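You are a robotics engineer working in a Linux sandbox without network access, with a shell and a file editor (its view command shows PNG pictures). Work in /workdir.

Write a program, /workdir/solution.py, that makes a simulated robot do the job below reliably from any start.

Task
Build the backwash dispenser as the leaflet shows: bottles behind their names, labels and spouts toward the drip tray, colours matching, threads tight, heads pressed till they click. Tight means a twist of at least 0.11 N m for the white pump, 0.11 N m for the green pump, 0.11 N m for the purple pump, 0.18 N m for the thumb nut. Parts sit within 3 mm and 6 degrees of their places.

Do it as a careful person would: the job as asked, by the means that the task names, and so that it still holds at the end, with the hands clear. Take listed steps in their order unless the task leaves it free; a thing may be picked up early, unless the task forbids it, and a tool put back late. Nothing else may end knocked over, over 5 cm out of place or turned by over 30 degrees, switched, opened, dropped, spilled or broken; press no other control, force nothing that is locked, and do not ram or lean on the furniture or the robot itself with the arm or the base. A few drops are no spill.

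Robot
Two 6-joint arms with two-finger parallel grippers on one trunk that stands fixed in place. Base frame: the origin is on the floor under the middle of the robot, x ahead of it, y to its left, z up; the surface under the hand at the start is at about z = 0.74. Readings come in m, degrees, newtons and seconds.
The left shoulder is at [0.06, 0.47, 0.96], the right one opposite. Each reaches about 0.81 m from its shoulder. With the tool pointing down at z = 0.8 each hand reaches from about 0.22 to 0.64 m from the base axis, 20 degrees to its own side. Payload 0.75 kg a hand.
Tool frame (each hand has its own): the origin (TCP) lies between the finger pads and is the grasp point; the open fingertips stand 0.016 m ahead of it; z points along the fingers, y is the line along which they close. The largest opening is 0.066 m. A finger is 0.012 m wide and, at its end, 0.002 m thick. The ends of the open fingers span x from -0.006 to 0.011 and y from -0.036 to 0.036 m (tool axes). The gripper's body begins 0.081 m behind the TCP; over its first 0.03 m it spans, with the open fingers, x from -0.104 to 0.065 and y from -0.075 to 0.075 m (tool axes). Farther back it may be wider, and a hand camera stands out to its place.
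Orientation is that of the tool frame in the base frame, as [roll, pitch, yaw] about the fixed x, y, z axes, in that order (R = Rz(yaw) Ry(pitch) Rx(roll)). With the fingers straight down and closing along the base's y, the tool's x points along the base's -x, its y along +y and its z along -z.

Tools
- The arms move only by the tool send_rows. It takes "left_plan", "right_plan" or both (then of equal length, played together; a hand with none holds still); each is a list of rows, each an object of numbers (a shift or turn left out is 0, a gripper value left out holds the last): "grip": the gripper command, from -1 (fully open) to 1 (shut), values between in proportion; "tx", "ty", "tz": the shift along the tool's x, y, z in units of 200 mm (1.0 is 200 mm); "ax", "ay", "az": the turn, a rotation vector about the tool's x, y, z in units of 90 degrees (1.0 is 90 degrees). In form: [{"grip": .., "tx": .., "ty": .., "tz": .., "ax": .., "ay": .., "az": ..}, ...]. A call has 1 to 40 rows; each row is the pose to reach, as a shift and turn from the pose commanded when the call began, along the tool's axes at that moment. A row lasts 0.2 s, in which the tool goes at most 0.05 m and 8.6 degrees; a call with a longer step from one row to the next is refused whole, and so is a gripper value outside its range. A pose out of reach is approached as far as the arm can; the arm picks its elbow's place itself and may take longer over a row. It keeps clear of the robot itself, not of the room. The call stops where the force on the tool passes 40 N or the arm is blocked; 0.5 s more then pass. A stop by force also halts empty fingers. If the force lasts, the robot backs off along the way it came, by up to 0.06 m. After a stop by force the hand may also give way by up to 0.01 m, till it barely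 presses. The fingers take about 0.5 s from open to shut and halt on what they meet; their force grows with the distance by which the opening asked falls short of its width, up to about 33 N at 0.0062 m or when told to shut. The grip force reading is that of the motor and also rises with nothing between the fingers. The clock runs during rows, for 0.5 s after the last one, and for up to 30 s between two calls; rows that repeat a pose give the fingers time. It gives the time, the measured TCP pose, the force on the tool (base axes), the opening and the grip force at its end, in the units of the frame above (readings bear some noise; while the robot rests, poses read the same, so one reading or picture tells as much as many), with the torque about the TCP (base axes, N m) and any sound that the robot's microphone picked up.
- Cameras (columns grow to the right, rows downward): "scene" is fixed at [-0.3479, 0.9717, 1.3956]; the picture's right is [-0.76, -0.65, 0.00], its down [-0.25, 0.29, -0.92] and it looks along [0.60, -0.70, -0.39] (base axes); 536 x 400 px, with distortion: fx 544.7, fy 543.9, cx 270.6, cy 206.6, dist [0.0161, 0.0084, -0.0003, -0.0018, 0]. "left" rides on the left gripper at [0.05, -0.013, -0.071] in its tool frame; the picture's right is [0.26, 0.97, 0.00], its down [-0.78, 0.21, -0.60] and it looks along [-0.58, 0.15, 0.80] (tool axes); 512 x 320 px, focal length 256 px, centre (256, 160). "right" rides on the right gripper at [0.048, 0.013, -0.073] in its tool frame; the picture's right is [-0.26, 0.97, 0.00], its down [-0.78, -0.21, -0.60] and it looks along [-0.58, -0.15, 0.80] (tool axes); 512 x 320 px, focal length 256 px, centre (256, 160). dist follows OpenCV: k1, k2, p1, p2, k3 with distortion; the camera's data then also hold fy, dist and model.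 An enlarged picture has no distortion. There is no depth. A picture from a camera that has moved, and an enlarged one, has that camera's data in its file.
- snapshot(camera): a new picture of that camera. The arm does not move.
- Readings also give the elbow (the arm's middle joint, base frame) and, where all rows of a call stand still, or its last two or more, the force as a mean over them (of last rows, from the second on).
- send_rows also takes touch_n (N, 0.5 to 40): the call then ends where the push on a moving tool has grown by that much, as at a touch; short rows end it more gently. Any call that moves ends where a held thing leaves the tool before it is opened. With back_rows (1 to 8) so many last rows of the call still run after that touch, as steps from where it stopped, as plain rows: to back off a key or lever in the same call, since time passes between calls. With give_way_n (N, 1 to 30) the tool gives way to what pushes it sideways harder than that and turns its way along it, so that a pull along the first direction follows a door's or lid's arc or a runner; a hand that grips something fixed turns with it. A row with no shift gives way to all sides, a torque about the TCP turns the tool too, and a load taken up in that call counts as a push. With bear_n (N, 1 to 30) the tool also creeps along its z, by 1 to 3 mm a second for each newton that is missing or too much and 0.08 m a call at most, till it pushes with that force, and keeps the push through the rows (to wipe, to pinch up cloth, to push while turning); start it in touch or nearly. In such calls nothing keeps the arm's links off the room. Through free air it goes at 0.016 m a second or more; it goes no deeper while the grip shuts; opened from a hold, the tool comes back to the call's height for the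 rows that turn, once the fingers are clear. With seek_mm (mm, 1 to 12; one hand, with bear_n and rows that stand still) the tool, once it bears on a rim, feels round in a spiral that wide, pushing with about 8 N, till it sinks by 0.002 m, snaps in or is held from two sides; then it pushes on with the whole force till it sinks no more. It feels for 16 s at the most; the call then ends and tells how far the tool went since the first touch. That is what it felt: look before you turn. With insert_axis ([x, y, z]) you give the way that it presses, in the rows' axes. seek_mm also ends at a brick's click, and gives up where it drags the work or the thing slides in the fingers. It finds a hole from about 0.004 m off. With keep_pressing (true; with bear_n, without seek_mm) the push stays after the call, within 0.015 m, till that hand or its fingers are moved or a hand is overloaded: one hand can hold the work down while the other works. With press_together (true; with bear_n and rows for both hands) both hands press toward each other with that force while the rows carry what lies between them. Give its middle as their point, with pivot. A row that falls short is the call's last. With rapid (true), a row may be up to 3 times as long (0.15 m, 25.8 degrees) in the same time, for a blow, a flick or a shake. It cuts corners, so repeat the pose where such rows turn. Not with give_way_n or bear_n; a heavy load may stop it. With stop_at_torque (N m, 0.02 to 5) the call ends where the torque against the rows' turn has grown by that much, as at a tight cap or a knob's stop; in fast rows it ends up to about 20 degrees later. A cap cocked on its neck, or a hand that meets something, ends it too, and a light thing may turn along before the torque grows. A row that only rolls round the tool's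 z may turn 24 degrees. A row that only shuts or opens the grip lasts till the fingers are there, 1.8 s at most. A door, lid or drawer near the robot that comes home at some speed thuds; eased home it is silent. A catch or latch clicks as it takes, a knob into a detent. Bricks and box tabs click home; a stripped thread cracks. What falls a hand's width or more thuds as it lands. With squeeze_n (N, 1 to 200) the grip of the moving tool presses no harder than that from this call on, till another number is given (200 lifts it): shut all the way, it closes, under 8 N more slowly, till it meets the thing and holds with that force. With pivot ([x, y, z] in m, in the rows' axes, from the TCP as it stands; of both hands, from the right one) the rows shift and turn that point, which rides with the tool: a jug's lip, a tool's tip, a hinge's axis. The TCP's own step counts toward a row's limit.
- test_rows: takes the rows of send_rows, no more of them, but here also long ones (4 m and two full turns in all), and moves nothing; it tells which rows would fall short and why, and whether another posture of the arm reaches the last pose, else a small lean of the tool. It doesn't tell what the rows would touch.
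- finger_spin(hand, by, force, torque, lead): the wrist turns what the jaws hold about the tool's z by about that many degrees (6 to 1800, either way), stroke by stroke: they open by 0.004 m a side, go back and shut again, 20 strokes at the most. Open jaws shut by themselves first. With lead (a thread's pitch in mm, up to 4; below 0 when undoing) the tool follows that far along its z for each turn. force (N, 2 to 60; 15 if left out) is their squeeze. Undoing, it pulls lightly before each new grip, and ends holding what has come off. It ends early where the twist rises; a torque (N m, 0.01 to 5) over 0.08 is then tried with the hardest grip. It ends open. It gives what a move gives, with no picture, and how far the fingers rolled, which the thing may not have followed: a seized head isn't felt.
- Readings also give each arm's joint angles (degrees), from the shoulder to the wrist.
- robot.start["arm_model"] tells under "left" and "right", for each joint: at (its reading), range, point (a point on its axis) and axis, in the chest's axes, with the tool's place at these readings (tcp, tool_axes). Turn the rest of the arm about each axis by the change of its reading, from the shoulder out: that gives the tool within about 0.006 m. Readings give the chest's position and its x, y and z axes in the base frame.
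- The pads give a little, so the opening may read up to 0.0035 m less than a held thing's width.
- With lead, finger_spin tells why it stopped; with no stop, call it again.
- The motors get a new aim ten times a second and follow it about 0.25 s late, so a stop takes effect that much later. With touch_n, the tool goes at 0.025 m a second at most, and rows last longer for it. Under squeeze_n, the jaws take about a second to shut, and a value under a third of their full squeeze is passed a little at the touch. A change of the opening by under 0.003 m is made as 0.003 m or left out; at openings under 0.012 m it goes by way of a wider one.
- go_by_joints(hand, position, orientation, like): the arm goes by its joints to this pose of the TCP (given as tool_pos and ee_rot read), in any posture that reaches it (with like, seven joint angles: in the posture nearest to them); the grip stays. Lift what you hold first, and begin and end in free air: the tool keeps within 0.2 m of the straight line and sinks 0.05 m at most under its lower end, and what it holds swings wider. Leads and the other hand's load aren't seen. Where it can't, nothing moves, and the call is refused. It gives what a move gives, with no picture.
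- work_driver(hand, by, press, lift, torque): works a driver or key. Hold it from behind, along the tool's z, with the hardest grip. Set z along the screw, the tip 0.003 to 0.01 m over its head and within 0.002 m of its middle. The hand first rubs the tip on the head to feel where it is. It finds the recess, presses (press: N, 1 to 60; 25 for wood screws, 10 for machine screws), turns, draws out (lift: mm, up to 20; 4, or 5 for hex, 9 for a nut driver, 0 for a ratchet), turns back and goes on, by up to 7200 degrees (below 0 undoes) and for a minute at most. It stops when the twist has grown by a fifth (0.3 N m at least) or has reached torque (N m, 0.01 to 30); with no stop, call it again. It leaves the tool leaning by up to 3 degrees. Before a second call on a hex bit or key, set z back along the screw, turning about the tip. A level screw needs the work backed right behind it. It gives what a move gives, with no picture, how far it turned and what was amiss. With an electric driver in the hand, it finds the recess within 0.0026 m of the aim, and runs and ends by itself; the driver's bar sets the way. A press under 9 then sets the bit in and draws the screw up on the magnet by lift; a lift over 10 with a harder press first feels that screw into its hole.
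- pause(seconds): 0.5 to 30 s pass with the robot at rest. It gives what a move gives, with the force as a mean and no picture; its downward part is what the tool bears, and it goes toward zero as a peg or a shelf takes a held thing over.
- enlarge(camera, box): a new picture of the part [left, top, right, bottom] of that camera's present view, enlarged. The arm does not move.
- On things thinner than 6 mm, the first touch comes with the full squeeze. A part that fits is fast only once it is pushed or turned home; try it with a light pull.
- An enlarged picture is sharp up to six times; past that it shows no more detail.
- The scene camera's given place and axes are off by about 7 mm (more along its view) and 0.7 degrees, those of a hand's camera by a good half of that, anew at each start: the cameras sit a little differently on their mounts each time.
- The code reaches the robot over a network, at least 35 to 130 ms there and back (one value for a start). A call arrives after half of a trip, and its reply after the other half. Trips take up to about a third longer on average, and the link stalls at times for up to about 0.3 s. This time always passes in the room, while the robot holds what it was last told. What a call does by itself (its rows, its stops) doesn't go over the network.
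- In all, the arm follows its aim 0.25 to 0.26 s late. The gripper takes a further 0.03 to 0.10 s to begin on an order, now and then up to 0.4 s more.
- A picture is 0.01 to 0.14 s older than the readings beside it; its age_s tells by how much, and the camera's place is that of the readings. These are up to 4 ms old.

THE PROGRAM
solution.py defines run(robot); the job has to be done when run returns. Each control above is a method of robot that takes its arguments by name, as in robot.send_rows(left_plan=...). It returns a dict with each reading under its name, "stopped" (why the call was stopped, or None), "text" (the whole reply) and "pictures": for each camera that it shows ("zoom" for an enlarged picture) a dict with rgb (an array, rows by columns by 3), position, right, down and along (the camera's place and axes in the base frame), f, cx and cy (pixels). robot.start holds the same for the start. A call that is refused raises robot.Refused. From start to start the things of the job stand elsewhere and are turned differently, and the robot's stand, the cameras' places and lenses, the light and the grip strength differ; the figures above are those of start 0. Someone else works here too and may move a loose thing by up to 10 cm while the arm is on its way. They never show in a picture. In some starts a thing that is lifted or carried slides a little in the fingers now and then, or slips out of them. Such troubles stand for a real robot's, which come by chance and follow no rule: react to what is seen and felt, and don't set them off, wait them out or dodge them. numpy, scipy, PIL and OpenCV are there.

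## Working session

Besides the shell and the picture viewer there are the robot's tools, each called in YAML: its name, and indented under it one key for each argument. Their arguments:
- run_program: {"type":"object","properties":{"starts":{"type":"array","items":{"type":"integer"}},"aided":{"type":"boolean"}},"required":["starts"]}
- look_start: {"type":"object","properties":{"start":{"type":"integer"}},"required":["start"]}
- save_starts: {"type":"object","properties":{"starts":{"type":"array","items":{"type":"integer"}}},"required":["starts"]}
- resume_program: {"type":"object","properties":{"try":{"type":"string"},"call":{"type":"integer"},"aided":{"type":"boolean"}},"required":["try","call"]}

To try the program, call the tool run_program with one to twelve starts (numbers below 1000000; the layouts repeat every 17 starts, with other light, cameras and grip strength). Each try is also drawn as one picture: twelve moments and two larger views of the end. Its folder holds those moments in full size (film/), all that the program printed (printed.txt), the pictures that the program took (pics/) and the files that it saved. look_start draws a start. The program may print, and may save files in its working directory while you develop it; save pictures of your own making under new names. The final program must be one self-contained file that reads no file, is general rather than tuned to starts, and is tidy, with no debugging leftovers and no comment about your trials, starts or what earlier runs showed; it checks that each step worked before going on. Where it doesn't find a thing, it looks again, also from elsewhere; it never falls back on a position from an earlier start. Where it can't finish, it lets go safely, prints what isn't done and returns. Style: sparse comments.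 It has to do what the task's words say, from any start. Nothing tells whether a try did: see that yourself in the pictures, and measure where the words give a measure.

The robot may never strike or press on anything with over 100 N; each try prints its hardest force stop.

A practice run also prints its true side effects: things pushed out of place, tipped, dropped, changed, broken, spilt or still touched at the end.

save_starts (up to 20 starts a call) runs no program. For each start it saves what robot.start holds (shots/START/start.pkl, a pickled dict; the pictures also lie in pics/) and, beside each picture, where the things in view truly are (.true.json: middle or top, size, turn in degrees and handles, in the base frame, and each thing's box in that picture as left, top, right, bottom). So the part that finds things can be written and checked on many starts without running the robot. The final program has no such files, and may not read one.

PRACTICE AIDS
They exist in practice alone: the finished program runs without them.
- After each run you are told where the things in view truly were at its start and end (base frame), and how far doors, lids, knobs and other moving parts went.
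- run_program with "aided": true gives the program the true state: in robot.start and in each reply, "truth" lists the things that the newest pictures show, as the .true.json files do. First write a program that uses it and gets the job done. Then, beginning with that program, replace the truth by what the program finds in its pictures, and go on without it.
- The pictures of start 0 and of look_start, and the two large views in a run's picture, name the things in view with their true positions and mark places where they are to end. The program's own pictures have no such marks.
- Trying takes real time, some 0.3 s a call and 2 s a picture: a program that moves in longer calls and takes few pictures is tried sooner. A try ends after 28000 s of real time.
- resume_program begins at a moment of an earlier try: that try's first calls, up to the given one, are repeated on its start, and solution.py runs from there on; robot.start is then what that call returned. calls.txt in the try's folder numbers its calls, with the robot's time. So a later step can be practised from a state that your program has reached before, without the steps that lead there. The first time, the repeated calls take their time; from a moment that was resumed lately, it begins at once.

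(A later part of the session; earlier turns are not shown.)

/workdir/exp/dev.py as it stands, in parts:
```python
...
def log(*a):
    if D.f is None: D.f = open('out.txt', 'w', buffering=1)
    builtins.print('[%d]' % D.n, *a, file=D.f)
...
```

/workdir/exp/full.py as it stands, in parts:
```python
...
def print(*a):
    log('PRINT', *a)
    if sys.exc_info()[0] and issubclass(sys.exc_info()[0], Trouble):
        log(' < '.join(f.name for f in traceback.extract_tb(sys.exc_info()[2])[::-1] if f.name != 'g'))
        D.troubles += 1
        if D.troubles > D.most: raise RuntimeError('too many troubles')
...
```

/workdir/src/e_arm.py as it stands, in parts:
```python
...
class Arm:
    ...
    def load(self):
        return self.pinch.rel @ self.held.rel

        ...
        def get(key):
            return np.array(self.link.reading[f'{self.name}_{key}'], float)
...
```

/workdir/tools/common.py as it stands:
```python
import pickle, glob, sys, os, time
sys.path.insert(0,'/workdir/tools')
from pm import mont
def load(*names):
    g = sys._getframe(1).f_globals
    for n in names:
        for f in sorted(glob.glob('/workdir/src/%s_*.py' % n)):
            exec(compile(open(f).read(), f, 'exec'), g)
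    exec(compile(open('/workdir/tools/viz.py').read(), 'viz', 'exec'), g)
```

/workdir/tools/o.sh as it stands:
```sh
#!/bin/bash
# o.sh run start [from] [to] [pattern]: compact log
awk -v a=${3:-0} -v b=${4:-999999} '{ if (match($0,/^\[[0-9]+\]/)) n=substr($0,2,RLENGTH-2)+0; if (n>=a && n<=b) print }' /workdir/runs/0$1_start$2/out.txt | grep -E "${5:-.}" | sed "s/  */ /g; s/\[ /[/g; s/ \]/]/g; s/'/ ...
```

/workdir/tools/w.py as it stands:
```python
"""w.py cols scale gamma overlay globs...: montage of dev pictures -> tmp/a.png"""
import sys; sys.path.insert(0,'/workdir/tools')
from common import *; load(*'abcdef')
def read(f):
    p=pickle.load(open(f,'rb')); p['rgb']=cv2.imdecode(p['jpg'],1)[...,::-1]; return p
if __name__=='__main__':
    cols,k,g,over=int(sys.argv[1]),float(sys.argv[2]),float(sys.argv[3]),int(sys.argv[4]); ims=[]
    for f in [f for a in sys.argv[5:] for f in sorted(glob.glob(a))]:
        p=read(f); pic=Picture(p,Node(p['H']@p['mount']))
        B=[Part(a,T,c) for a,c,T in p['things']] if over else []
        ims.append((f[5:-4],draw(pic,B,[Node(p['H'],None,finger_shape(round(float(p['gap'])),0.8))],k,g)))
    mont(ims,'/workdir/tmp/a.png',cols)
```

run_program:
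  starts: [51,56,57,61]
  aided: true

```text
start 51: the program ran to its end; ended at 540 s after 406 calls; force stops 0; side effects: none; picture: runs/030_start51/film.png
truly, at the start (base frame, m): shampoo refill bottle middle [0.527, 0.346, 0.802], turned -87.0 degrees; conditioner refill bottle middle [0.449, 0.448, 0.802], turned 71.0 degrees; toner refill bottle middle [0.583, 0.26, 0.802], turned -82.0 degrees; locking bar middle [0.669, 0.354, 0.758], turned -84.0 degrees; drip tray middle [0.426, -0.145, 0.749], turned -87.0 degrees; drip grid middle [0.395, 0.218, 0.755], turned -103.0 degrees; white pump middle [0.452, -0.434, 0.755], turned 64.0 degrees; white pump head middle [0.572, -0.353, 0.749], turned -44.0 degrees; green pump middle [0.472, -0.069, 0.759], turned 120.0 degrees; green pump head middle [0.665, -0.503, 0.749], turned -13.0 degrees; purple pump middle [0.394, -0.481, 0.755], turned 49.0 degrees; purple pump head middle [0.556, -0.277, 0.749], turned -96.0 degrees; thumb nut middle [0.386, -0.377, 0.748], turned -159.0 degrees; thumb nut middle [0.442, -0.318, 0.748], turned -112.0 degrees; pump holder middle [0.664, -0.303, 0.796], turned -87.0 degrees; dispenser stand middle [0.593, -0.007, 0.804], turned -87.0 degrees
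truly, at the end (base frame, m): shampoo refill bottle middle [0.527, 0.346, 0.802], turned -87.0 degrees; conditioner refill bottle middle [0.449, 0.448, 0.802], turned 71.0 degrees; toner refill bottle middle [0.583, 0.26, 0.802], turned -82.0 degrees; locking bar middle [0.669, 0.354, 0.758], turned -84.0 degrees; drip tray middle [0.567, -0.007, 0.761], turned -87.0 degrees; drip grid middle [0.568, -0.007, 0.771], turned 93.0 degrees; white pump middle [0.452, -0.434, 0.755], turned 64.0 degrees; white pump head middle [0.572, -0.353, 0.749], turned -44.0 degrees; green pump middle [0.53, -0.493, 0.752], turned -104.0 degrees; green pump head middle [0.665, -0.503, 0.749], turned -13.0 degrees; purple pump middle [0.394, -0.481, 0.755], turned 49.0 degrees; purple pump head middle [0.556, -0.277, 0.749], turned -96.0 degrees; thumb nut middle [0.386, -0.377, 0.748], turned -159.0 degrees; thumb nut middle [0.442, -0.318, 0.748], turned -112.0 degrees

start 56: the program ran to its end; ended at 2229 s after 1493 calls; force stops 0; side effects: none; picture: runs/030_start56/film.png
truly, at the start (base frame, m): shampoo refill bottle middle [0.489, 0.362, 0.802], turned -104.0 degrees; conditioner refill bottle middle [0.412, 0.49, 0.802], turned -46.0 degrees; toner refill bottle middle [0.504, 0.282, 0.802], turned -77.0 degrees; locking bar middle [0.627, 0.368, 0.758], turned -90.0 degrees; drip tray middle [0.339, -0.11, 0.749], turned -80.0 degrees; drip grid middle [0.346, 0.184, 0.755], turned -99.0 degrees; white pump middle [0.657, -0.514, 0.755], turned -65.0 degrees; white pump head middle [0.414, -0.289, 0.749], turned -56.0 degrees; green pump middle [0.645, 0.09, 0.755], turned 112.0 degrees; green pump head middle [0.486, -0.429, 0.749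], turned 4.0 degrees; purple pump middle [0.408, -0.001, 0.755], turned 93.0 degrees; purple pump head middle [0.553, -0.152, 0.749], turned -85.0 degrees; thumb nut middle [0.42, -0.209, 0.748], turned -56.0 degrees; thumb nut middle [0.364, -0.398, 0.748], turned 87.0 degrees; pump holder middle [0.627, -0.303, 0.796], turned -83.0 degrees; dispenser stand middle [0.537, 0.039, 0.804], turned -87.0 degrees
truly, at the end (base frame, m): shampoo refill bottle middle [0.556, 0.104, 0.814], turned -91.0 degrees; conditioner refill bottle middle [0.555, 0.034, 0.814], turned -88.0 degrees; toner refill bottle middle [0.555, -0.036, 0.814], turned -90.0 degrees; locking bar middle [0.556, 0.035, 0.852], turned -90.0 degrees; drip tray middle [0.495, 0.034, 0.761], turned -90.0 degrees; drip grid middle [0.495, 0.035, 0.771], turned 90.0 degrees; white pump middle [0.556, 0.104, 0.833], turned 160.0 degrees; white pump head middle [0.539, 0.104, 0.901], turned -90.0 degrees; green pump middle [0.555, 0.034, 0.833], turned -158.0 degrees; green pump head middle [0.539, 0.034, 0.901], turned -87.0 degrees; purple pump middle [0.555, -0.036, 0.833], turned -170.0 degrees; purple pump head middle [0.539, -0.036, 0.901], turned -90.0 degrees; thumb nut middle [0.556, 0.162, 0.864], turned 23.0 degrees; thumb nut middle [0.555, -0.094, 0.864], turned 164.0 degrees

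start 57: the program ran to its end; ended at 721 s after 510 calls; force stops 0; side effects: none; picture: runs/030_start57/film.png
truly, at the start (base frame, m): shampoo refill bottle middle [0.397, 0.31, 0.802], turned -16.0 degrees; conditioner refill bottle middle [0.382, 0.476, 0.802], turned -67.0 degrees; toner refill bottle middle [0.386, 0.165, 0.802], turned -58.0 degrees; locking bar middle [0.523, 0.305, 0.758], turned -93.0 degrees; drip tray middle [0.302, -0.173, 0.749], turned -93.0 degrees; drip grid middle [0.277, 0.076, 0.755], turned 101.0 degrees; white pump middle [0.704, -0.206, 0.752], turned 103.0 degrees; white pump head middle [0.412, -0.359, 0.749], turned -86.0 degrees; green pump middle [0.533, -0.289, 0.759], turned 87.0 degrees; green pump head middle [0.41, -0.41, 0.749], turned -90.0 degrees; purple pump middle [0.331, -0.396, 0.755], turned 116.0 degrees; purple pump head middle [0.386, -0.287, 0.749], turned -25.0 degrees; thumb nut middle [0.368, -0.081, 0.748], turned 38.0 degrees; pump holder middle [0.497, -0.334, 0.796], turned -89.0 degrees; dispenser stand middle [0.484, -0.035, 0.804], turned -89.0 degrees; bar rest middle [0.523, 0.305, 0.747], turned -93.0 degrees
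truly, at the end (base frame, m): shampoo refill bottle middle [0.333, 0.416, 0.766], turned 111.0 degrees; conditioner refill bottle middle [0.383, 0.477, 0.802], turned -66.0 degrees; toner refill bottle middle [0.522, -0.104, 0.814], turned -88.0 degrees; locking bar middle [0.523, 0.305, 0.758], turned -93.0 degrees; drip tray middle [0.459, -0.036, 0.761], turned 92.0 degrees; drip grid middle [0.459, -0.036, 0.771], turned 92.0 degrees; white pump middle [0.704, -0.206, 0.752], turned 103.0 degrees; white pump head middle [0.412, -0.359, 0.749], turned -86.0 degrees; green pump middle [0.533, -0.289, 0.759], turned 87.0 degrees; green pump head middle [0.41, -0.41, 0.749], turned -90.0 degrees; purple pump middle [0.331, -0.396, 0.755], turned 116.0 degrees; purple pump head middle [0.386, -0.287, 0.749], turned -25.0 degrees; thumb nut middle [0.284, -0.423, 0.748], turned 30.0 degrees; thumb nut middle [0.368, -0.081, 0.748], turned 38.0 degrees; pump holder middle [0.497, -0.334, 0.796], turned -89.0 degrees; bar rest middle [0.523, 0.305, 0.747], turned -93.0 degrees

start 61: the program ran to its end; ended at 1045 s after 720 calls; force stops 0; side effects: none; picture: runs/030_start61/film.png
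truly, at the start (base frame, m): shampoo refill bottle middle [0.442, 0.318, 0.802], turned -94.0 degrees; conditioner refill bottle middle [0.351, 0.458, 0.802], turned -113.0 degrees; toner refill bottle middle [0.456, 0.237, 0.802], turned -107.0 degrees; locking bar middle [0.579, 0.402, 0.758], turned -98.0 degrees; drip tray middle [0.376, -0.091, 0.749], turned -88.0 degrees; drip grid middle [0.347, 0.221, 0.755], turned -97.0 degrees; white pump middle [0.418, -0.053, 0.76], turned -30.0 degrees; white pump head middle [0.518, -0.235, 0.749], turned -94.0 degrees; green pump middle [0.308, -0.247, 0.755], turned 94.0 degrees; green pump head middle [0.507, -0.338, 0.749], turned 18.0 degrees; purple pump middle [0.708, -0.241, 0.752], turned -57.0 degrees; purple pump head middle [0.494, -0.148, 0.749], turned -93.0 degrees; thumb nut middle [0.43, -0.435, 0.748], turned 90.0 degrees; thumb nut middle [0.429, -0.322, 0.748], turned 100.0 degrees; dispenser stand middle [0.545, 0.046, 0.804], turned -88.0 degrees; pump holder middle [0.619, -0.24, 0.796], turned -81.0 degrees
truly, at the end (base frame, m): shampoo refill bottle middle [0.442, 0.318, 0.802], turned -94.0 degrees; conditioner refill bottle middle [0.351, 0.458, 0.802], turned -113.0 degrees; toner refill bottle middle [0.456, 0.237, 0.802], turned -107.0 degrees; locking bar middle [0.579, 0.402, 0.758], turned -98.0 degrees; drip tray middle [0.52, 0.046, 0.761], turned -88.0 degrees; drip grid middle [0.52, 0.047, 0.778], turned 93.0 degrees; white pump middle [0.36, 0.063, 0.755], turned -150.0 degrees; white pump head middle [0.518, -0.235, 0.749], turned -94.0 degrees; green pump middle [0.308, -0.247, 0.755], turned 94.0 degrees; green pump head middle [0.507, -0.338, 0.749], turned 18.0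 degrees; purple pump middle [0.708, -0.241, 0.752], turned -57.0 degrees; purple pump head middle [0.494, -0.148, 0.749], turned -93.0 degrees; thumb nut middle [0.43, -0.435, 0.748], turned 90.0 degrees; thumb nut middle [0.429, -0.322, 0.748], turned 100.0 degrees
```

```bash
cd /workdir; for s in 51 57 61; do echo == $s; W=150 tools/o.sh 30 $s 0 9999 'PRINT|STEP| < |\*|end:' | sed 's/(\[.*)//'; done; echo == 56; W=130 tools/o.sh 30 56 0 9999 'PRINT|STEP| < |end:' | sed 's/(\[.*)//'
```

```text
== 51
[112] STEP explore True () clock 167.5 real 118
[128] STEP clear_stand True () clock 201.7 real 145
[169] STEP install (tray,) True  clock 248.6 real 187
[241] PRINT Trouble: the grid does not sit right.
[241] install < persist
[288] PRINT Trouble: the grid does not sit right.
[288] install < persist
[344] PRINT Trouble: the grid does not sit right.
[344] install < persist
[402] PRINT Trouble: the grid does not sit right.
[402] install < persist
[402] STEP install (grid,) False  clock 526.9 real 425
[402] PRINT Not done: fitting the grid, and the steps after it.
[402] STEP return_holder True () clock 526.9 real 425
[406] STEP rest True () clock 539.7 real 431
[406] end: real 431 s, cpu 41 s, clock 539.7
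== 57
[145] STEP explore True () clock 200.4 real 149
[145] STEP clear_stand True () clock 200.4 real 151
[185] STEP install (tray,) True  clock 247.6 real 187
[268] STEP install (grid,) True  clock 333.9 real 267
[308] STEP install (purple bottle,) True  clock 385.0 real 308
[325] PRINT Trouble: the left arm cannot get there.
[325] slide < enter < install < persist
[343] * send_rows stopped in row 7 (left hand): the held thing left the tool; the commanded pose is now the thud
[343] PRINT Trouble: the white bottle slipped out.
[343] send < follow < travel < go < hover < install < persist
[430] PRINT Trouble: the left arm finds no place to look from.
[430] travel < go < view < recheck < survey < fetch < bring < install < persist
[507] PRINT Trouble: the left arm finds no place to look from.
[507] travel < go < view < recheck < survey < fetch < bring < install < persist
[507] STEP install (white bottle,) False  clock 718.7 real 537
[507] PRINT Not done: fitting the white bottle, and the steps after it.
[507] STEP return_holder True () clock 718.7 real 537
[510] STEP rest True () clock 720.9 real 538
[510] end: real 538 s, cpu 78 s, clock 720.9
== 61
[139] STEP explore True () clock 178.7 real 130
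[154] STEP clear_stand True () clock 213.8 real 159
[204] PRINT Trouble: the tray does not sit right.
[204] install < persist
[368] PRINT Trouble: the tray does not go in.
[368] enter < install < persist
[411] STEP install (tray,) True  clock 533.7 real 428
[491] PRINT Trouble: the grid does not sit right.
[491] install < persist
[499] * send_rows stopped in row 10 (left hand): the held thing left the tool; the commanded pose is now the None
[499] PRINT Trouble: the grid slipped out.
[499] send < follow < slide < lift < fetch < bring < install < persist
[607] PRINT Trouble: cannot find: [grid].
[607] survey < fetch < bring < install < persist
[717] PRINT Trouble: cannot find: [grid].
[717] survey < fetch < bring < install < persist
[717] STEP install (grid,) False  clock 1038.2 real 787
[717] PRINT Not done: fitting the grid, and the steps after it.
[717] STEP return_holder True () clock 1038.2 real 787
[720] STEP rest True () clock 1045.3 real 789
[720] end: real 789 s, cpu 123 s, clock 1045.3
== 56
[130] STEP explore True () clock 188.6 real 133
[181] STEP clear_stand True () clock 288.6 real 207
[218] STEP install (tray,) True  clock 329.1 real 237
[275] PRINT Trouble: the grid does not sit right.
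[275] install < persist
[330] STEP install (grid,) True  clock 452.8 real 335
[368] STEP install (purple bottle,) True  clock 494.9 real 370
[407] STEP install (white bottle,) True  clock 541.6 real 406
[446] STEP install (green bottle,) True  clock 594.7 real 456
[446] STEP tow True False clock 594.7 real 466
[493] STEP install (bar,) True  clock 652.8 real 510
[558] STEP install (nut,) True  clock 735.2 real 585
[611] STEP install (nut,) True  clock 792.0 real 642
[707] STEP screw (nut,) True  clock 1052.6 real 901
[849] STEP screw (nut,) True  clock 1342.7 real 1243
[888] PRINT Trouble: the green pump slipped out.
[888] send < follow < edge < edge < sink < sink < enter < install < persist
[952] STEP install (green pump,) True  clock 1479.9 real 1428
[1016] STEP screw (green pump,) True  clock 1590.2 real 1572
[1070] STEP install (purple pump,) True  clock 1649.3 real 1644
[1141] STEP screw (purple pump,) True  clock 1772.3 real 1813
[1212] STEP install (white pump,) True  clock 1872.6 real 1922
[1272] STEP screw (white pump,) True  clock 1992.1 real 2074
[1329] STEP install (green head,) True  clock 2052.6 real 2154
[1329] STEP push_home (green head,) True  clock 2052.6 real 2154
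[1389] STEP install (purple head,) True  clock 2118.1 real 2248
[1389] STEP push_home (purple head,) True  clock 2118.1 real 2248
[1461] STEP install (white head,) True  clock 2206.9 real 2357
[1461] STEP push_home (white head,) True  clock 2206.9 real 2357
[1489] STEP review True () clock 2218.5 real 2372
[1489] STEP return_holder True () clock 2218.5 real 2372
[1493] STEP rest True () clock 2228.6 real 2374
[1493] end: real 2374 s, cpu 127 s, clock 2228.6
```

```bash
cd /workdir && W=140 tools/o.sh 30 51 160 290 'sight|sink|wiggle|PRINT'; echo; W=140 tools/o.sh 30 56 218 276 'sight' | tail -3; echo; W=140 tools/o.sh 30 61 154 250 'plan|take|measure|sight|sink|wiggle|PRINT|find_stand'
```

```text
[162] sight [-0.94 0.43 -0.47 -1.5 1.62 -0.05] sc 0.77 F [4.6 4. 3.5] err [0.3 1.3 -2.5] tilt 4
[169] sight [0.13 1.92 -0.13 -0.77 1.34 -0.52] sc 0.96 F [3.9 3.5 -1.8] err [2.3 1.7 -0.1] tilt 0
[202] sight [-1.06 -1.28 42.58 -0.14 7.69 -0.25] sc 0.70 F [-4.7 -5.4 0.] err [1.2 1.3 5.5] tilt 2
[206] sight [-1.96 4.02 24.67 0.31 1.44 0.47] sc 0.67 F [1.3 0.7 0.9] err [0.9 1.3 4.7] tilt 6
[223] sink False [0.7 0.7 10. 0.3 -1.5 0.] [-7.4 -7. 10.8]
[224] wiggle (([0.7, 0.5, 9.6, -0.7, -0.3, 0.]), array([-3. , 0.6, 10.5]))
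[230] sink False [1.1 0.8 10. -0. -0.3 -0.2] [-7.5 -5.4 12.2]
[231] wiggle (([-0.4, -0.8, 5.9, -1.5, -0. , -0.]), array([-2.4, -2. , 6.2]))
[234] sight [-0.23 -1.8 5.87 -1.21 1.32 -0.36] sc 0.64 F [-2.4 -2. 6.2] err [0.2 -0. 3.9] tilt 7
[241] sight [-0.53 -1.17 5.82 -0.51 2.81 -0.16] sc 0.78 F [2.6 3.2 -3.2] err [0.4 0.5 5.9] tilt 0
[241] PRINT Trouble: the grid does not sit right.
[257] sight [-0.18 4.32 38.09 1.83 -0.23 1.14] sc 0.65 F [0. -1. 1.3] err [0.4 0.3 4.1] tilt 7
[261] sight [1.48 -2.06 22.68 -0.44 -0.5 -0.29] sc 0.68 F [-3.4 -5. 1.4] err [-0.1 0.6 4.7] tilt 6
[271] sink False [0.4 1.3 13.7 -0.3 -0.3 -0.3] [0.1 0.2 3.7]
[272] wiggle (([0.1, -1.7, 5.5, -1.8, 0.3, 0.]), array([-1.3, 0.4, 1.2]))
[278] sink False [1.9 1.2 5. -0.3 -0.3 0.1] [1.2 0.9 8.]
[281] sight [1.15 0.25 5.46 -0.5 -1.54 -0.13] sc 0.72 F [1.2 0.9 8.] err [0.3 0.5 3.4] tilt 5
[288] sight [1.05 -0.9 5.02 -0.73 -0.4 0.08] sc 0.75 F [4. 4.6 -2.5] err [-0.1 -0.6 5.] tilt 0
[288] PRINT Trouble: the grid does not sit right.

[239] sight [-0.03 0.16 22.79 0.59 -1. -0.19] sc 0.87 F [0. -0.8 0.2] err [-0.5 0.7 1.8] tilt 1
[268] sight [0.48 -2.16 3.14 -1.66 0.92 0.17] sc 0.80 F [-2.4 1. 8.4] err [-0.1 -1.3 2.1] tilt 2
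[275] sight [0.62 -2.75 2.85 -1.73 -0.8 0.21] sc 0.88 F [2.6 -2.1 -2.] err [-0.7 -2. 2.8] tilt 0

[154] plan ==== tray left cost 5.0 direct grasp [0. -15.2 22.2] yaw -90.0 tilt 140.0 lean 40/40 q [-55. 58. 63. -43. 30. -114.] [-34. 58. 61
[161] take (True, tray, gap 45.0 of 46.0, [0.95 -0.35 -0.02] mm [0.05 0.26 -0.12] deg)
[163] measure (0.96 25, [-0.23 -0.18 0.28] mm [0.11 0.03 -0.04] deg, sd, [2.51 0.27 2.15] mm [1.5 0.63 1.28] deg, gap 45.0, ([5.6, -6.2, -3.
[165] measure (0.96 24, [0.26 -0.11 -0.31] mm [-0.13 -0.08 0.1] deg, sd, [2.52 0.28 2.15] mm [1.5 0.64 1.28] deg, gap 45.0, ([-0.5, 0.2, 0.4
[167] find_stand (right, 0.93, [0.02 -2.21 -1.27] mm [-0.51 -0.18 -0.33] deg, [545.2 48.4 740.] yaw 2.3 tilt 0.0)
[170] sight [0.33 3.2 38.55 0.89 -0.24 -0.26] sc 0.86 F [-1.5 0.5 0.3] err [0.2 -8.9 0.5] tilt 0
[174] sight [0.46 -2.04 14.47 -0.57 -0.7 0.02] sc 0.83 F [-4.2 2.5 1.3] err [0.4 -11.9 0.5] tilt 1
[188] sink False [-0.4 -1.9 2.5 -0.3 -0.6 -0.] [-3. 0.8 4.]
[194] sink False [0. -2. 3. -0. 0.1 -0.1] [-2.8 1.1 6.1]
[197] sight [-0.41 -3.62 3.62 1.32 0.66 -0.28] sc 0.86 F [-2.8 1.1 6.1] err [0.9 -14.8 0.6] tilt 2
[204] sight [-0.48 -4.14 3.35 1.66 -0.74 -0.34] sc 0.86 F [4.5 -2.5 -1.1] err [0.6 -13.4 0.3] tilt 2
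[204] PRINT Trouble: the tray does not sit right.
[206] plan ==== tray left cost 5.6 direct grasp [0. 32.8 24.5] yaw -90.0 tilt 155.0 lean 23/25 q [-35. 54. 61. -24. 52. -113.] [-34. 54. 62.
[213] take (True, tray, gap 45.0 of 46.0, [3.26 2.28 1.37] mm [-0.26 0.14 0.32] deg)
[215] measure (0.88 32, [-0.4 0.11 -0.59] mm [-0.32 5.27 -2.27] deg, sd, [1.28 0.27 0.61] mm [1.21 0.66 0.61] deg, gap 45.0, ([0.2, 0.3, -3.
[217] measure (0.89 33, [-0.01 -0.28 -3.92] mm [-0.86 3.42 -0.48] deg, sd, [1.33 0.26 0.57] mm [1.15 0.6 0.58] deg, gap 45.0, ([-5.6, 4.2, -
[219] find_stand (right, 0.88, [-0.09 -2.09 -1.46] mm [-0.51 -0.1 -0.3] deg, [545.2 48.4 740.] yaw 2.3 tilt 0.0)
[222] sight [1.55 0.28 44.8 -4.02 -0.03 1.47] sc 0.65 F [-6.7 4.1 -0.2] err [3.5 -9. 8.8] tilt 5
[226] sight [2.99 -2.42 19.96 -0.27 -1.81 -0.86] sc 0.63 F [-4.6 4.6 2.7] err [3.8 -10.2 8.] tilt 3
[239] sink False [0.7 0.1 13. 0. 0.5 0.2] [-6.7 4.2 8.3]
[240] wiggle (([-0.6, 0.6, 12.6, 0.2, 0.6, -0.]), array([-0.2, 1.5, 7.7]))
[246] sink False [0.8 -0.9 12.9 -0.4 0.4 0.1] [-0.6 1. 12.8]
[247] wiggle (([-0.3, 0.5, 12.5, -0.1, 0.5, 0.1]), array([1.8, -1.5, 11.]))
[250] sight [0.35 1.27 14.61 -0.75 -3.22 -1.22] sc 0.63 F [1.8 -1.5 11.] err [3.8 -9.6 8.6] tilt 2
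```

```bash
cd /workdir && ls runs/030_start51 | sed -n '/p002[03]/p' | tr '\n' ' '; python tools/w.py 2 1.5 0.8 1 'runs/030_start51/p0020[46]*' 'runs/030_start51/p00241*' 'runs/030_start61/p00157*' 'runs/030_start61/p0017[24]*'; W=160 tools/o.sh 30 51 169 200 'plan|take|track|measure';  W=160 tools/o.sh 30 61 100 161 'tray'
```

```text
p00200w.pkl p00201w.pkl p00202z.pkl p00204w.pkl p00205w.pkl p00206z.pkl p00232w.pkl p00233w.pkl p00234z.pkl p00239w.pkl [169] plan ==== grid left cost 4.4 relay grasp [0. 38.5 31.] yaw -90.0 tilt 180.0 lean 0/0 q [-43. 34. 100. 3. 45. 61.] [-51. 50. 68. 3. 61. -143.]
[172] track (True, grid, 0.97 53, [0.33 -0.44 -0.] mm [0.01 0.01 0.24] deg, [-0. 0. -0.12] mm [0.02 0.02 0.] deg)
[174] track (True, grid, 0.90 51, [0.14 -0.17 -0.01] mm [0.02 0.01 -0.05] deg, [-0. 0. -0.21] mm [0.03 0.09 0.] deg)
[177] take (True, grid, gap 13.3 of 14.0, [0.44 0.87 0.78] mm [0. -0.53 0.04] deg)
[179] measure (0.96 30, [-0.05 0.9 -0.11] mm [-1.38 -0.35 0.23] deg, sd, [0.61 0.3 0.69] mm [1.27 0.55 0.26] deg, gap 13.3, ([-0.6, 0. , -3.5]))
[181] measure (0.95 28, [-0.42 0.23 0.59] mm [0.01 2.36 -0.61] deg, sd, [0.67 0.32 0.7] mm [1.41 0.56 0.27] deg, gap 13.3, ([-3.6, 4.3, 0.2]))
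[186] plan ==== grid right cost 3.7 direct grasp [-8.1 -35. 26.2] yaw -0.0 tilt 135.0 lean 45/45 q [65. 50. 82. -61. 47. -72.] [48. 59. 58. -49. 42. -101.]
[189] track (True, grid, 0.97 63, [0.32 0.26 -0.02] mm [-0.03 -0. -0.55] deg, [0.18 0.01 -0.77] mm [0.07 -0. 0.07] deg)
[191] track (True, grid, 0.86 52, [0.04 -0.19 0.02] mm [-0.03 -0.02 0.2] deg, [-0.16 -0. 0.61] mm [0.08 -0.08 0.08] deg)
[193] take (True, grid, gap 23.1 of 24.0, [0.63 -0.77 -0.33] mm [0.14 0.4 0.01] deg)
[195] measure (0.97 64, [0.95 -0.75 -1.21] mm [0.34 1.37 0.1] deg, sd, [0.22 0.48 0.27] mm [0.4 0.68 0.24] deg, gap 23.1, ([2.5, 4.1, -3.5]))
[197] measure (0.83 59, [3.82 -0.89 -2.01] mm [0.56 -8.63 0.28] deg, sd, [0.2 0.41 0.33] mm [0.4 0.69 0.16] deg, gap 23.1, ([-4.2, -4.6, 1.]))
[127] recheck (True, tray, False, [379.1 -88.3 740.] yaw 2.4 tilt 0.0)
[154] plan ==== tray left cost 5.0 direct grasp [0. -15.2 22.2] yaw -90.0 tilt 140.0 lean 40/40 q [-55. 58. 63. -43. 30. -114.] [-34. 58. 61. -47. 44. -96.]
[157] track (True, tray, 0.88 43, [-2.67 -12.16 0.02] mm [-0. 0. 0.13] deg, [-0.14 -0.01 0.79] mm [0. -0.02 0.] deg)
[159] track (True, tray, 0.94 36, [0.15 -0.71 0.] mm [0. 0. -0.06] deg, [-0.03 -0. 0.15] mm [0. 0.01 0.] deg)
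[161] take (True, tray, gap 45.0 of 46.0, [0.95 -0.35 -0.02] mm [0.05 0.26 -0.12] deg)
```

View /workdir/tmp/a.png

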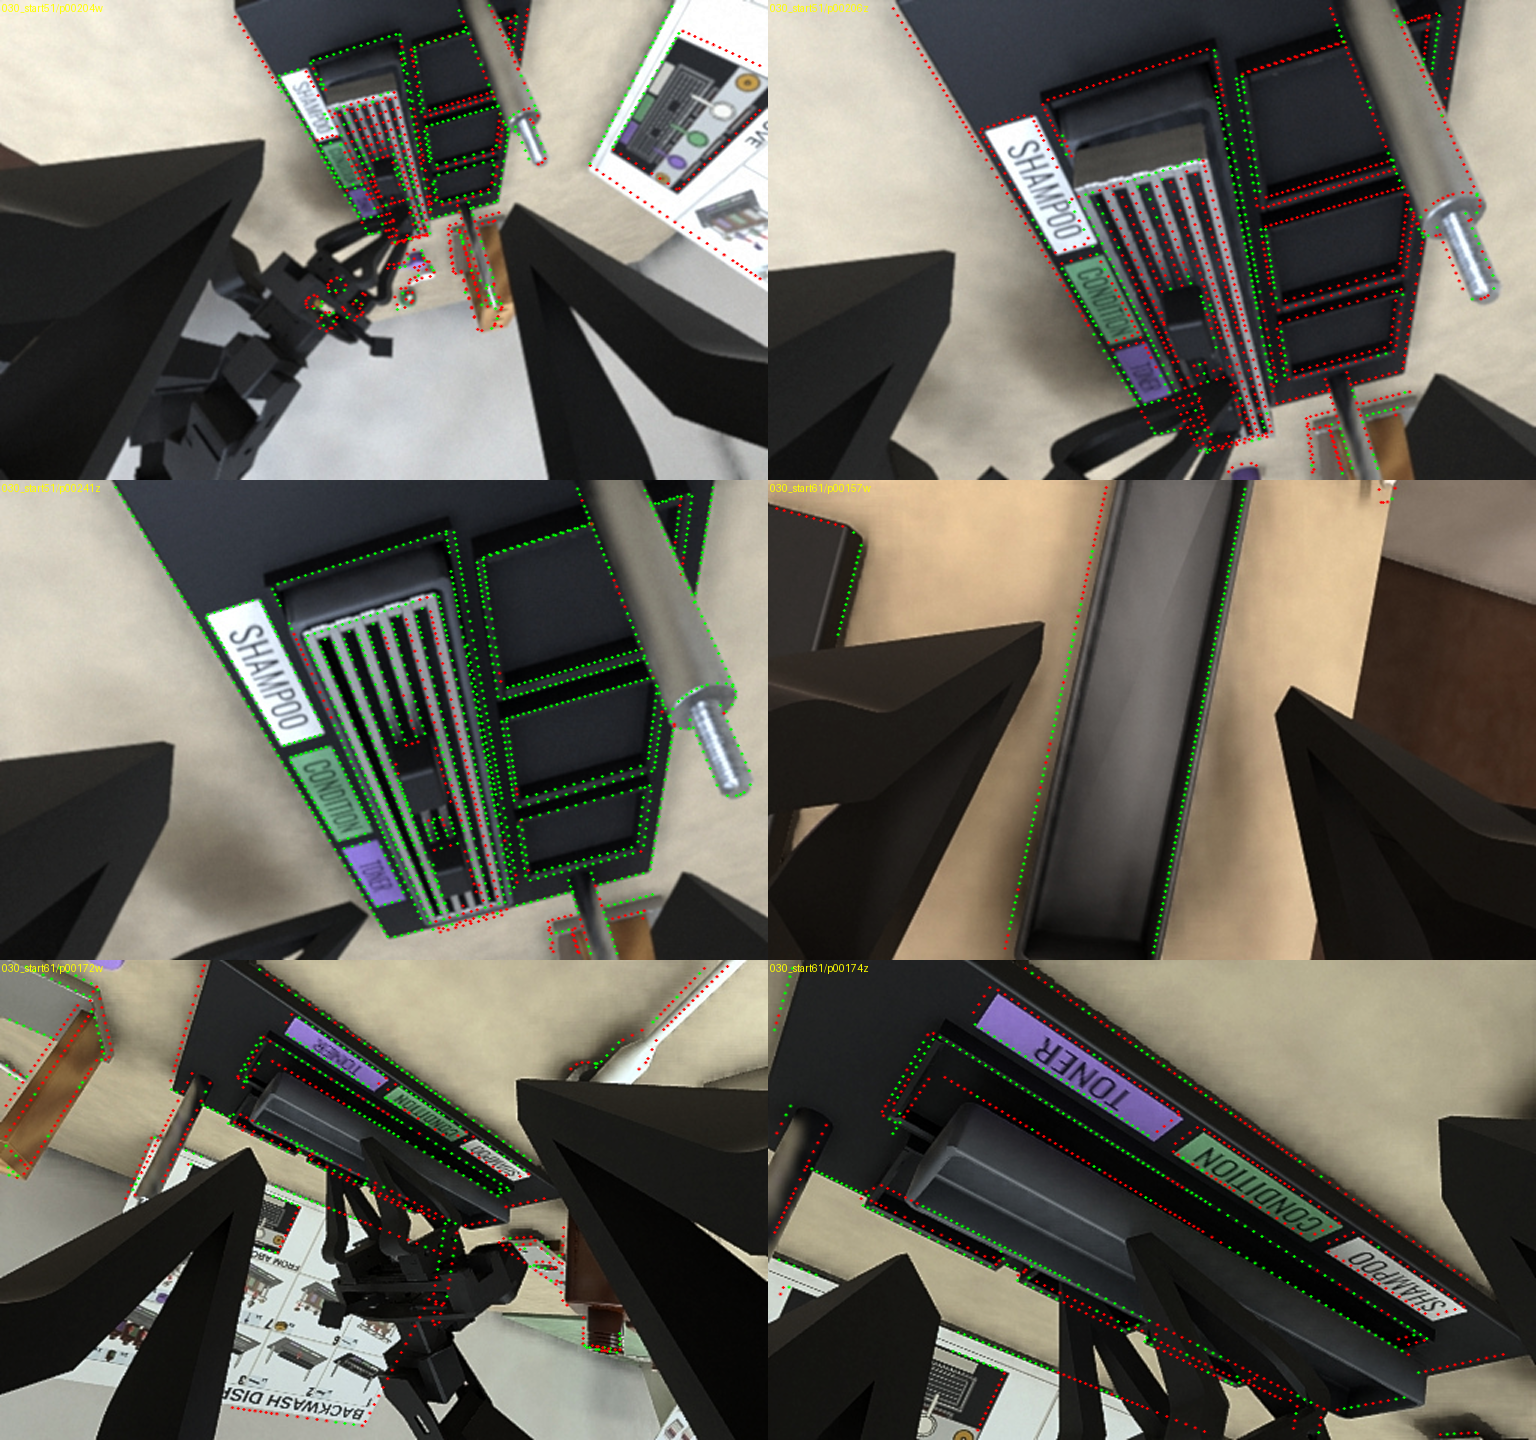

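```bash
cd /workdir; W=175 tools/o.sh 30 57 308 346 'plan|take|measure|sight|PRINT' ; echo; W=175 tools/o.sh 30 56 849 895 'plan|take|measure|sight|sink|wiggle|PRINT'; python - <<'EOF'
import pickle,numpy as np
L=pickle.load(open('runs/030_start57/log.pkl','rb'))['calls']
for c in L[337:345]: print(c['n'],c['name'],c['opt'],c.get('left_tool_pos'),c.get('left_finger_gap'),c.get('left_grasp_force'),c['q']['left'].round(),c.get('clock'))
L=pickle.load(open('runs/030_start56/log.pkl','rb'))['calls']
for c in L[876:890]: print(c['n'],c['name'],c['opt'],c.get('left_tool_pos'),c.get('left_finger_gap'),c.get('left_grasp_force'),c.get('left_contact_force'),c.get('stopped'))
EOF
```

```text
[308] sight [0.03 0.59 -0.06 -0.05 0.08 0.29] sc 0.92 F [3.5 2.5 -2.] err [0.6 1. -0.1] tilt 0
[308] plan ==== white bottle left cost 0.8 direct grasp [0.7 -0.8 117.2] yaw 130.0 tilt 150.0 lean 30/30 q [-39. 10. 126. 45. 39. -92.] [-43. 43. 65. -4. 43. 13.]
[316] take (True, white bottle, gap 23.8 of 24.6, [0.77 -0.03 0.21] mm [-0.23 -0.79 0.24] deg)
[318] measure (0.91 36, [0.61 0.07 -0.19] mm [-0.14 0.43 -0.43] deg, sd, [0.31 0.17 0.49] mm [0.5 0.67 0.91] deg, gap 23.8, ([0. , -0.5, -3.7]))
[320] measure (0.57 34, [11.31 -0.3 5.02] mm [-0.77 -21.46 -0.76] deg, sd, [0.43 0.29 0.71] mm [0.72 0.93 1.2] deg, gap 23.6, ([-0.5, -1.2, 0.9]))
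[325] sight [22.34 -19.93 47.47 -15.64 -13.98 0.99] sc 0.38 F [-0.2 0.8 0.5] err [5. -4. 12.4] tilt 1
[325] PRINT Trouble: the left arm cannot get there.
[329] measure (0.87 30, [2.59 -0.09 8.46] mm [-0.29 18.7 -1.4] deg, sd, [0.41 0.22 0.94] mm [0.84 0.65 1.16] deg, gap 23.2, ([-3. , 1.3, -0.9]))
[334] plan ==== white bottle left cost 0.8 direct grasp [0.8 -0.7 117.2] yaw 140.0 tilt 150.0 lean 31/30 q [-40. 12. 123. 44. 45. -101.] [-44. 43. 66. 5. 42. -4.]
[340] take (True, white bottle, gap 23.8 of 24.6, [0.31 -1.05 0.16] mm [0.09 -0.2 -0.72] deg)
[342] measure (0.93 34, [-0.59 -1.07 0.43] mm [0.15 0.84 0.16] deg, sd, [0.31 0.17 0.51] mm [0.48 0.7 0.85] deg, gap 23.8, ([-1.1, -0.1, -3.9]))
[343] PRINT Trouble: the white bottle slipped out.

[849] plan ==== green pump left cost 1.6 direct grasp [-8.1 0. 14.2] yaw -0.0 tilt 135.0 lean 41/45 q [-36. 31. 124. 61. 47. -145.] [-46. 42. 72. 36. 31. 125.]
[856] take (True, green pump, gap 32.4 of 33.4, [0.81 0.38 -0.7] mm [0. 0.14 0.13] deg)
[858] measure (0.83 18, [0.45 0.43 0.98] mm [0.15 10.63 0.16] deg, sd, [0.66 0.28 0.85] mm [1.61 1.14 1.6] deg, gap 32.4, ([1.8, -1.1, -3.1]))
[861] measure (0.85 17, [-1.21 -0.12 0.43] mm [0.35 3.58 0.35] deg, sd, [0.75 0.3 0.84] mm [1.63 1.2 1.63] deg, gap 32.4, ([-6.9, 5.7, -2.2]))
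[866] sight [7.08 10.58 114.9 1.74 -4.6 1.43] sc 0.76 F [-6. 5.7 -2.5] err [-5.1 1. -1.9] tilt 11
[871] sight [7.53 -0.06 91.77 -0.8 -4.95 -0.17] sc 0.91 F [-4.1 1.9 15.] err [-1.3 -0.9 -0.1] tilt 5
[875] sight [18.84 2.92 89.87 -1.65 -5.48 0.5] sc 0.52 F [0.7 0.2 34.] err [3.6 -1.5 -1.9] tilt 3
[882] sink False [1.5 -0.7 87.2 -0.8 0. -6.7] [1.1 1.7 15.1]
[883] wiggle (([-13.9, -12.8, 79.9, -0.3, 0.5, -1.5]), array([-6. , 4.2, 23.4]))
[888] PRINT Trouble: the green pump slipped out.
[888] send < follow < edge < edge < sink < sink < enter < install < persist
338 snapshot {'camera': 'left'} None None None [ -42.   10.  120.   40.   52. -103.] None
339 send_rows {'left_plan': 7} [0.401, 0.3095, 0.8574] 0.042 0.0 [ -41.   14.  120.   42.   48. -104.] 447.5
340 send_rows {'left_plan': 1, 'squeeze_n': 200} [0.4017, 0.3095, 0.8571] 0.0238 33.1 [ -41.   14.  120.   42.   48. -105.] 448.9
341 send_rows {'left_plan': 10} [0.4018, 0.3116, 0.9065] 0.0238 32.9 [-40.   7. 118.  38.  55. -97.] 451.5
342 snapshot {'camera': 'left'} None None None [-40.   7. 118.  38.  55. -97.] None
343 send_rows {'left_plan': 36} [0.393, 0.292, 1.0342] 0.0 25.5 [-42.  -1. 100.  28.  77. -73.] 453.7
344 send_rows {'left_plan': 2, 'squeeze_n': 200} [0.393, 0.2917, 1.0347] 0.034 0.1 [-42.  -1. 100.  28.  77. -73.] 454.9
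345 send_rows {'left_plan': 8} [0.3711, 0.2758, 1.092] 0.034 0.1 [-47.  -3.  92.  28.  87. -72.] 457.0
877 send_rows {'left_plan': 1} [0.552, 0.0428, 0.965] 0.032 27.3 [-3.5, 4.9, 22.2] None
878 send_rows {'left_plan': 1} [0.5522, 0.0419, 0.965] 0.032 27.4 [-3.1, 5.9, 23.1] None
879 send_rows {'left_plan': 1} [0.5527, 0.0412, 0.9653] 0.032 27.3 [-4.0, 6.4, 20.3] None
880 send_rows {'left_plan': 1} [0.5512, 0.0427, 0.9651] 0.032 27.4 [3.7, 0.1, 15.3] None
881 send_rows {'left_plan': 1} [0.551, 0.0428, 0.9649] 0.032 27.5 [1.9, 1.3, 15.5] None
882 send_rows {'left_plan': 1} [0.5518, 0.0421, 0.9652] 0.032 27.7 [1.1, 1.7, 15.1] None
883 send_rows {'left_plan': 36} [0.5361, 0.0293, 0.9572] 0.0331 28.1 [-6.0, 4.2, 23.4] None
884 send_rows {'left_plan': 1} [0.5296, 0.023, 0.9528] 0.0335 28.2 [-11.3, 6.3, 21.9] None
885 send_rows {'left_plan': 1} [0.5341, 0.0204, 0.949] 0.0324 27.7 [-10.4, 2.4, 17.5] None
886 send_rows {'left_plan': 1} [0.559, 0.0461, 0.9429] 0.0285 28.6 [-3.0, -0.8, 14.2] None
887 send_rows {'left_plan': 1} [0.5566, 0.0495, 0.9425] 0.0285 27.9 [3.6, -6.4, 10.0] None
888 send_rows {'left_plan': 1} [0.5556, 0.0506, 0.9427] 0.0281 28.4 [2.9, -4.6, 10.2] None
889 send_rows {'left_plan': 2, 'squeeze_n': 200} [0.5532, 0.0552, 0.9292] 0.0421 0.1 [-0.2, -1.5, 1.8] None
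890 send_rows {'left_plan': 8} [0.5307, 0.0785, 0.9469] 0.0421 0.0 [5.6, -5.2, 0.0] None
```

```bash
cd /workdir && W=100 tools/o.sh 30 56 611 1280 'wrench|stroke' | sed 's/stroke //' | awk '{printf "%s%s", $0, (NR%2?"  |  ":"\n")}'; W=150 tools/o.sh 30 56 130 170 'haul|find_stand'; W=150 tools/o.sh 30 56 446 1500 'find_stand' | cut -d'd' -f3- | cut -c4-40 | tr '\n' ' '
```

```text
[611] wrench (nut, left, lean 20, np.int64(150), ([-37., 51., 45., 17., 82., -84.]), array([-24., 51  |  [620] 10 False 0.04 -150 [0.1 0.49 5.66] 26.5
[625] 10 False 0.04 -150 [0.08 0.46 5.2] 26.9  |  [630] 10 False -0.01 -150 [0.07 0.44 4.84] 26.5
[635] 10 False -0.02 -150 [0.07 0.43 4.42] 26.9  |  [640] 10 False -0.02 -150 [0.06 0.39 4.07] 26.9
[645] 10 False -0.01 -150 [0.06 0.37 3.69] 26.5  |  [650] 10 False -0.02 -150 [0.04 0.36 3.2] 26.9
[655] 10 False 0.0 -150 [0.03 0.34 2.84] 26.5  |  [660] 10 False -0.02 -150 [0.03 0.31 2.46] 26.9
[665] 10 False -0.01 -150 [0.04 0.28 2.05] 26.5  |  [670] 10 False -0.03 -150 [0.04 0.25 1.6] 26.9
[675] 10 False 0.02 -150 [0.04 0.23 1.25] 26.9  |  [680] 10 False -0.02 -150 [0.02 0.23 0.87] 26.9
[685] 10 True -0.25 -136 [0.02 0.2 0.46] 26.9  |  [692] 200 True -0.3 -4 [0.02 0.19 0.24] 26.9
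[697] 200 True -0.35 -2 [0.03 0.18 0.11] 26.9  |  [703] 200 True -0.31 -1 [0.03 0.17 0.02] 26.9
[707] wrench (nut, right, lean 25, np.int64(100), ([30., 52., 45., 24., 71., -58.]), array([43., 52.  |  [717] 10 False 0.0 -100 [0.55 0.28 5.53] 26.5
[723] 10 False -0.05 -100 [0.48 0.43 5.65] 26.9  |  [728] 10 False 0.01 -99 [0.44 0.52 5.41] 27.7
[733] 10 False 0.01 -99 [0.39 0.63 5.14] 26.9  |  [738] 10 False 0.0 -100 [0.37 0.7 4.88] 26.9
[744] 10 False -0.01 -99 [0.34 0.79 4.66] 26.9  |  [751] 10 False -0.02 -100 [0.32 0.82 4.35] 27.3
[756] 10 False 0.0 -100 [0.32 0.84 4.09] 27.3  |  [761] 10 False 0.0 -100 [0.31 0.86 3.81] 26.5
[766] 10 False -0.03 -100 [0.3 0.89 3.55] 26.9  |  [771] 10 False 0.01 -100 [0.31 0.88 3.3] 27.3
[776] 10 False -0.02 -99 [0.31 0.88 3.02] 26.9  |  [781] 10 False -0.01 -100 [0.32 0.88 2.67] 26.9
[786] 10 False -0.04 -99 [0.32 0.9 2.41] 27.7  |  [791] 10 False -0.02 -99 [0.33 0.89 2.12] 26.9
[796] 10 False -0.03 -99 [0.33 0.9 1.91] 26.9  |  [801] 10 False -0.02 -100 [0.33 0.93 1.56] 27.3
[806] 10 False -0.03 -99 [0.32 0.95 1.38] 27.3  |  [811] 10 False -0.04 -99 [0.31 0.96 1.07] 26.5
[816] 10 False -0.02 -99 [0.32 0.96 0.79] 26.9  |  [821] 10 False -0.01 -99 [0.32 0.96 0.55] 26.9
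[826] 10 True -0.25 -97 [0.34 0.94 0.3] 26.9  |  [833] 200 True -0.24 -9 [0.33 0.97 0.05] 26.5
[838] 200 True -0.35 -11 [0.33 0.97 0.06] 26.1  |  [845] 200 True -0.3 -13 [0.35 0.93 0.1] 26.1
[952] wrench (green pump, left, lean 40, np.int64(90), ([-49., 53., 46., 33., 61., -67.]), array([-3  |  [961] 10 False 0.02 -88 [-0.92 0.39 5.87] 33.099999999999994
[966] 10 False 0.0 -88 [-0.84 0.28 5.46] 33.099999999999994  |  [971] 10 False -0.02 -88 [-0.83 0.22 4.79] 33.099999999999994
[976] 10 False -0.02 -88 [-0.81 0.15 4.03] 33.099999999999994  |  [981] 10 False 0.01 -88 [-0.81 0.07 3.29] 33.099999999999994
[986] 10 False -0.01 -88 [-0.81 0.03 2.57] 33.5  |  [991] 10 False 0.01 -88 [-0.79 -0.03 1.78] 33.5
[996] 10 True -0.21 -86 [-0.8 -0.04 1.06] 33.5  |  [1002] 25 True -0.05 -4 [-0.81 -0.04 0.4] 33.099999999999994
[1007] 25 True -0.1 -1 [-0.83 -0.05 0.24] 33.099999999999994  |  [1012] 25 True -0.13 -2 [-0.87 -0.05 0.12] 33.099999999999994
[1070] wrench (purple pump, right, lean 40, np.int64(85), ([31., 52., 49., 39., 57., -60.]), array([  |  [1079] 10 False -0.02 -84 [0.3 0.57 5.87] 33.5
[1084] 10 False 0.01 -84 [0.13 0.53 5.25] 33.099999999999994  |  [1089] 10 False -0.02 -84 [0.04 0.5 4.52] 33.099999999999994
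[1095] 10 False -0.03 -83 [-0.1 0.45 3.92] 33.099999999999994  |  [1100] 10 False -0.05 -84 [-0.1 0.43 3.22] 33.5
[1105] 10 False -0.02 -83 [-0.14 0.4 2.49] 33.5  |  [1110] 10 False -0.04 -84 [-0.2 0.38 1.81] 33.099999999999994
[1115] 10 False 0.01 -83 [-0.2 0.34 1.12] 33.099999999999994  |  [1120] 10 True -0.09 -10 [-0.21 0.31 0.48] 33.5
[1126] 25 True -0.1 -13 [-0.14 0.3 0.61] 32.800000000000004  |  [1131] 25 True -0.11 -1 [-0.16 0.28 0.27] 33.099999999999994
[1137] 25 True -0.14 -1 [-0.17 0.26 0.09] 32.800000000000004  |  [1212] wrench (white pump, left, lean 30, np.int64(120), ([-44., 51., 45., 26., 74., -75.]), array([
[1223] 10 False -0.01 -119 [-0.58 0.07 5.92] 33.5  |  [1228] 10 False 0.02 -119 [-0.58 0.07 5.06] 33.5
[1233] 10 False 0.01 -119 [-0.59 0.08 3.98] 33.5  |  [1238] 10 False -0.01 -120 [-0.58 0.05 3.01] 33.5
[1244] 10 False 0.01 -119 [-0.58 0.04 2.07] 33.5  |  [1249] 10 True -0.3 -85 [-0.59 0.04 1.08] 33.5
[1255] 25 True -0.13 -2 [-0.68 0.13 1.23] 32.800000000000004  |  [1262] 25 True -0.11 -16 [-0.61 0.11 0.59] 32.800000000000004
[1268] 25 True -0.08 -1 [-0.56 0.07 0.22] 33.099999999999994  |  [142] haul (([-13.27, -1.77, 0.]), array([-2.1, 0. , 0.3]), np.float64(12.5))
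[147] find_stand (right, 0.90, [-1.4 -0.99 -1.34] mm [0.15 0.39 0.27] deg, [530.5 42.1 740.] yaw 5.2 tilt 0.0)
[160] haul (([-26.27, -6.35, 0.]), array([-2.2, -0.8, 1.5]), np.float64(12.9))
[165] find_stand (left, 0.90, [0.16 1.09 -0.55] mm [0.04 0.22 0.28] deg, [518.1 35.5 740.] yaw -0.3 tilt 0.0)
ight, 0.83, [0.45 -0.78 -1.16] mm [0. ight, 0.90, [0.18 -0.2 -1.54] mm [0.2 eft, 0.94, [0.1 1.15 -0.44] mm [0.17  ight, 0.87, [-0.02 -0.14 -0.96] mm [0 ight, 0.92, [0.21 -0.44 -0.45] mm [0. eft, 0.82, [-0.1 0.95 -0.01] mm [0.06 ight, 0.95, [0.41 -0.19 -1.] mm [0.16 eft, 0.92, [0.63 1.63 0.01] mm [-0.02 eft, 0.93, [0.52 1.35 -0.6] mm [0.01  ight, 0.87, [0.59 -0.55 -1.2] mm [0.2 ight, 0.89, [0.35 -0.46 -0.91] mm [0. 
```

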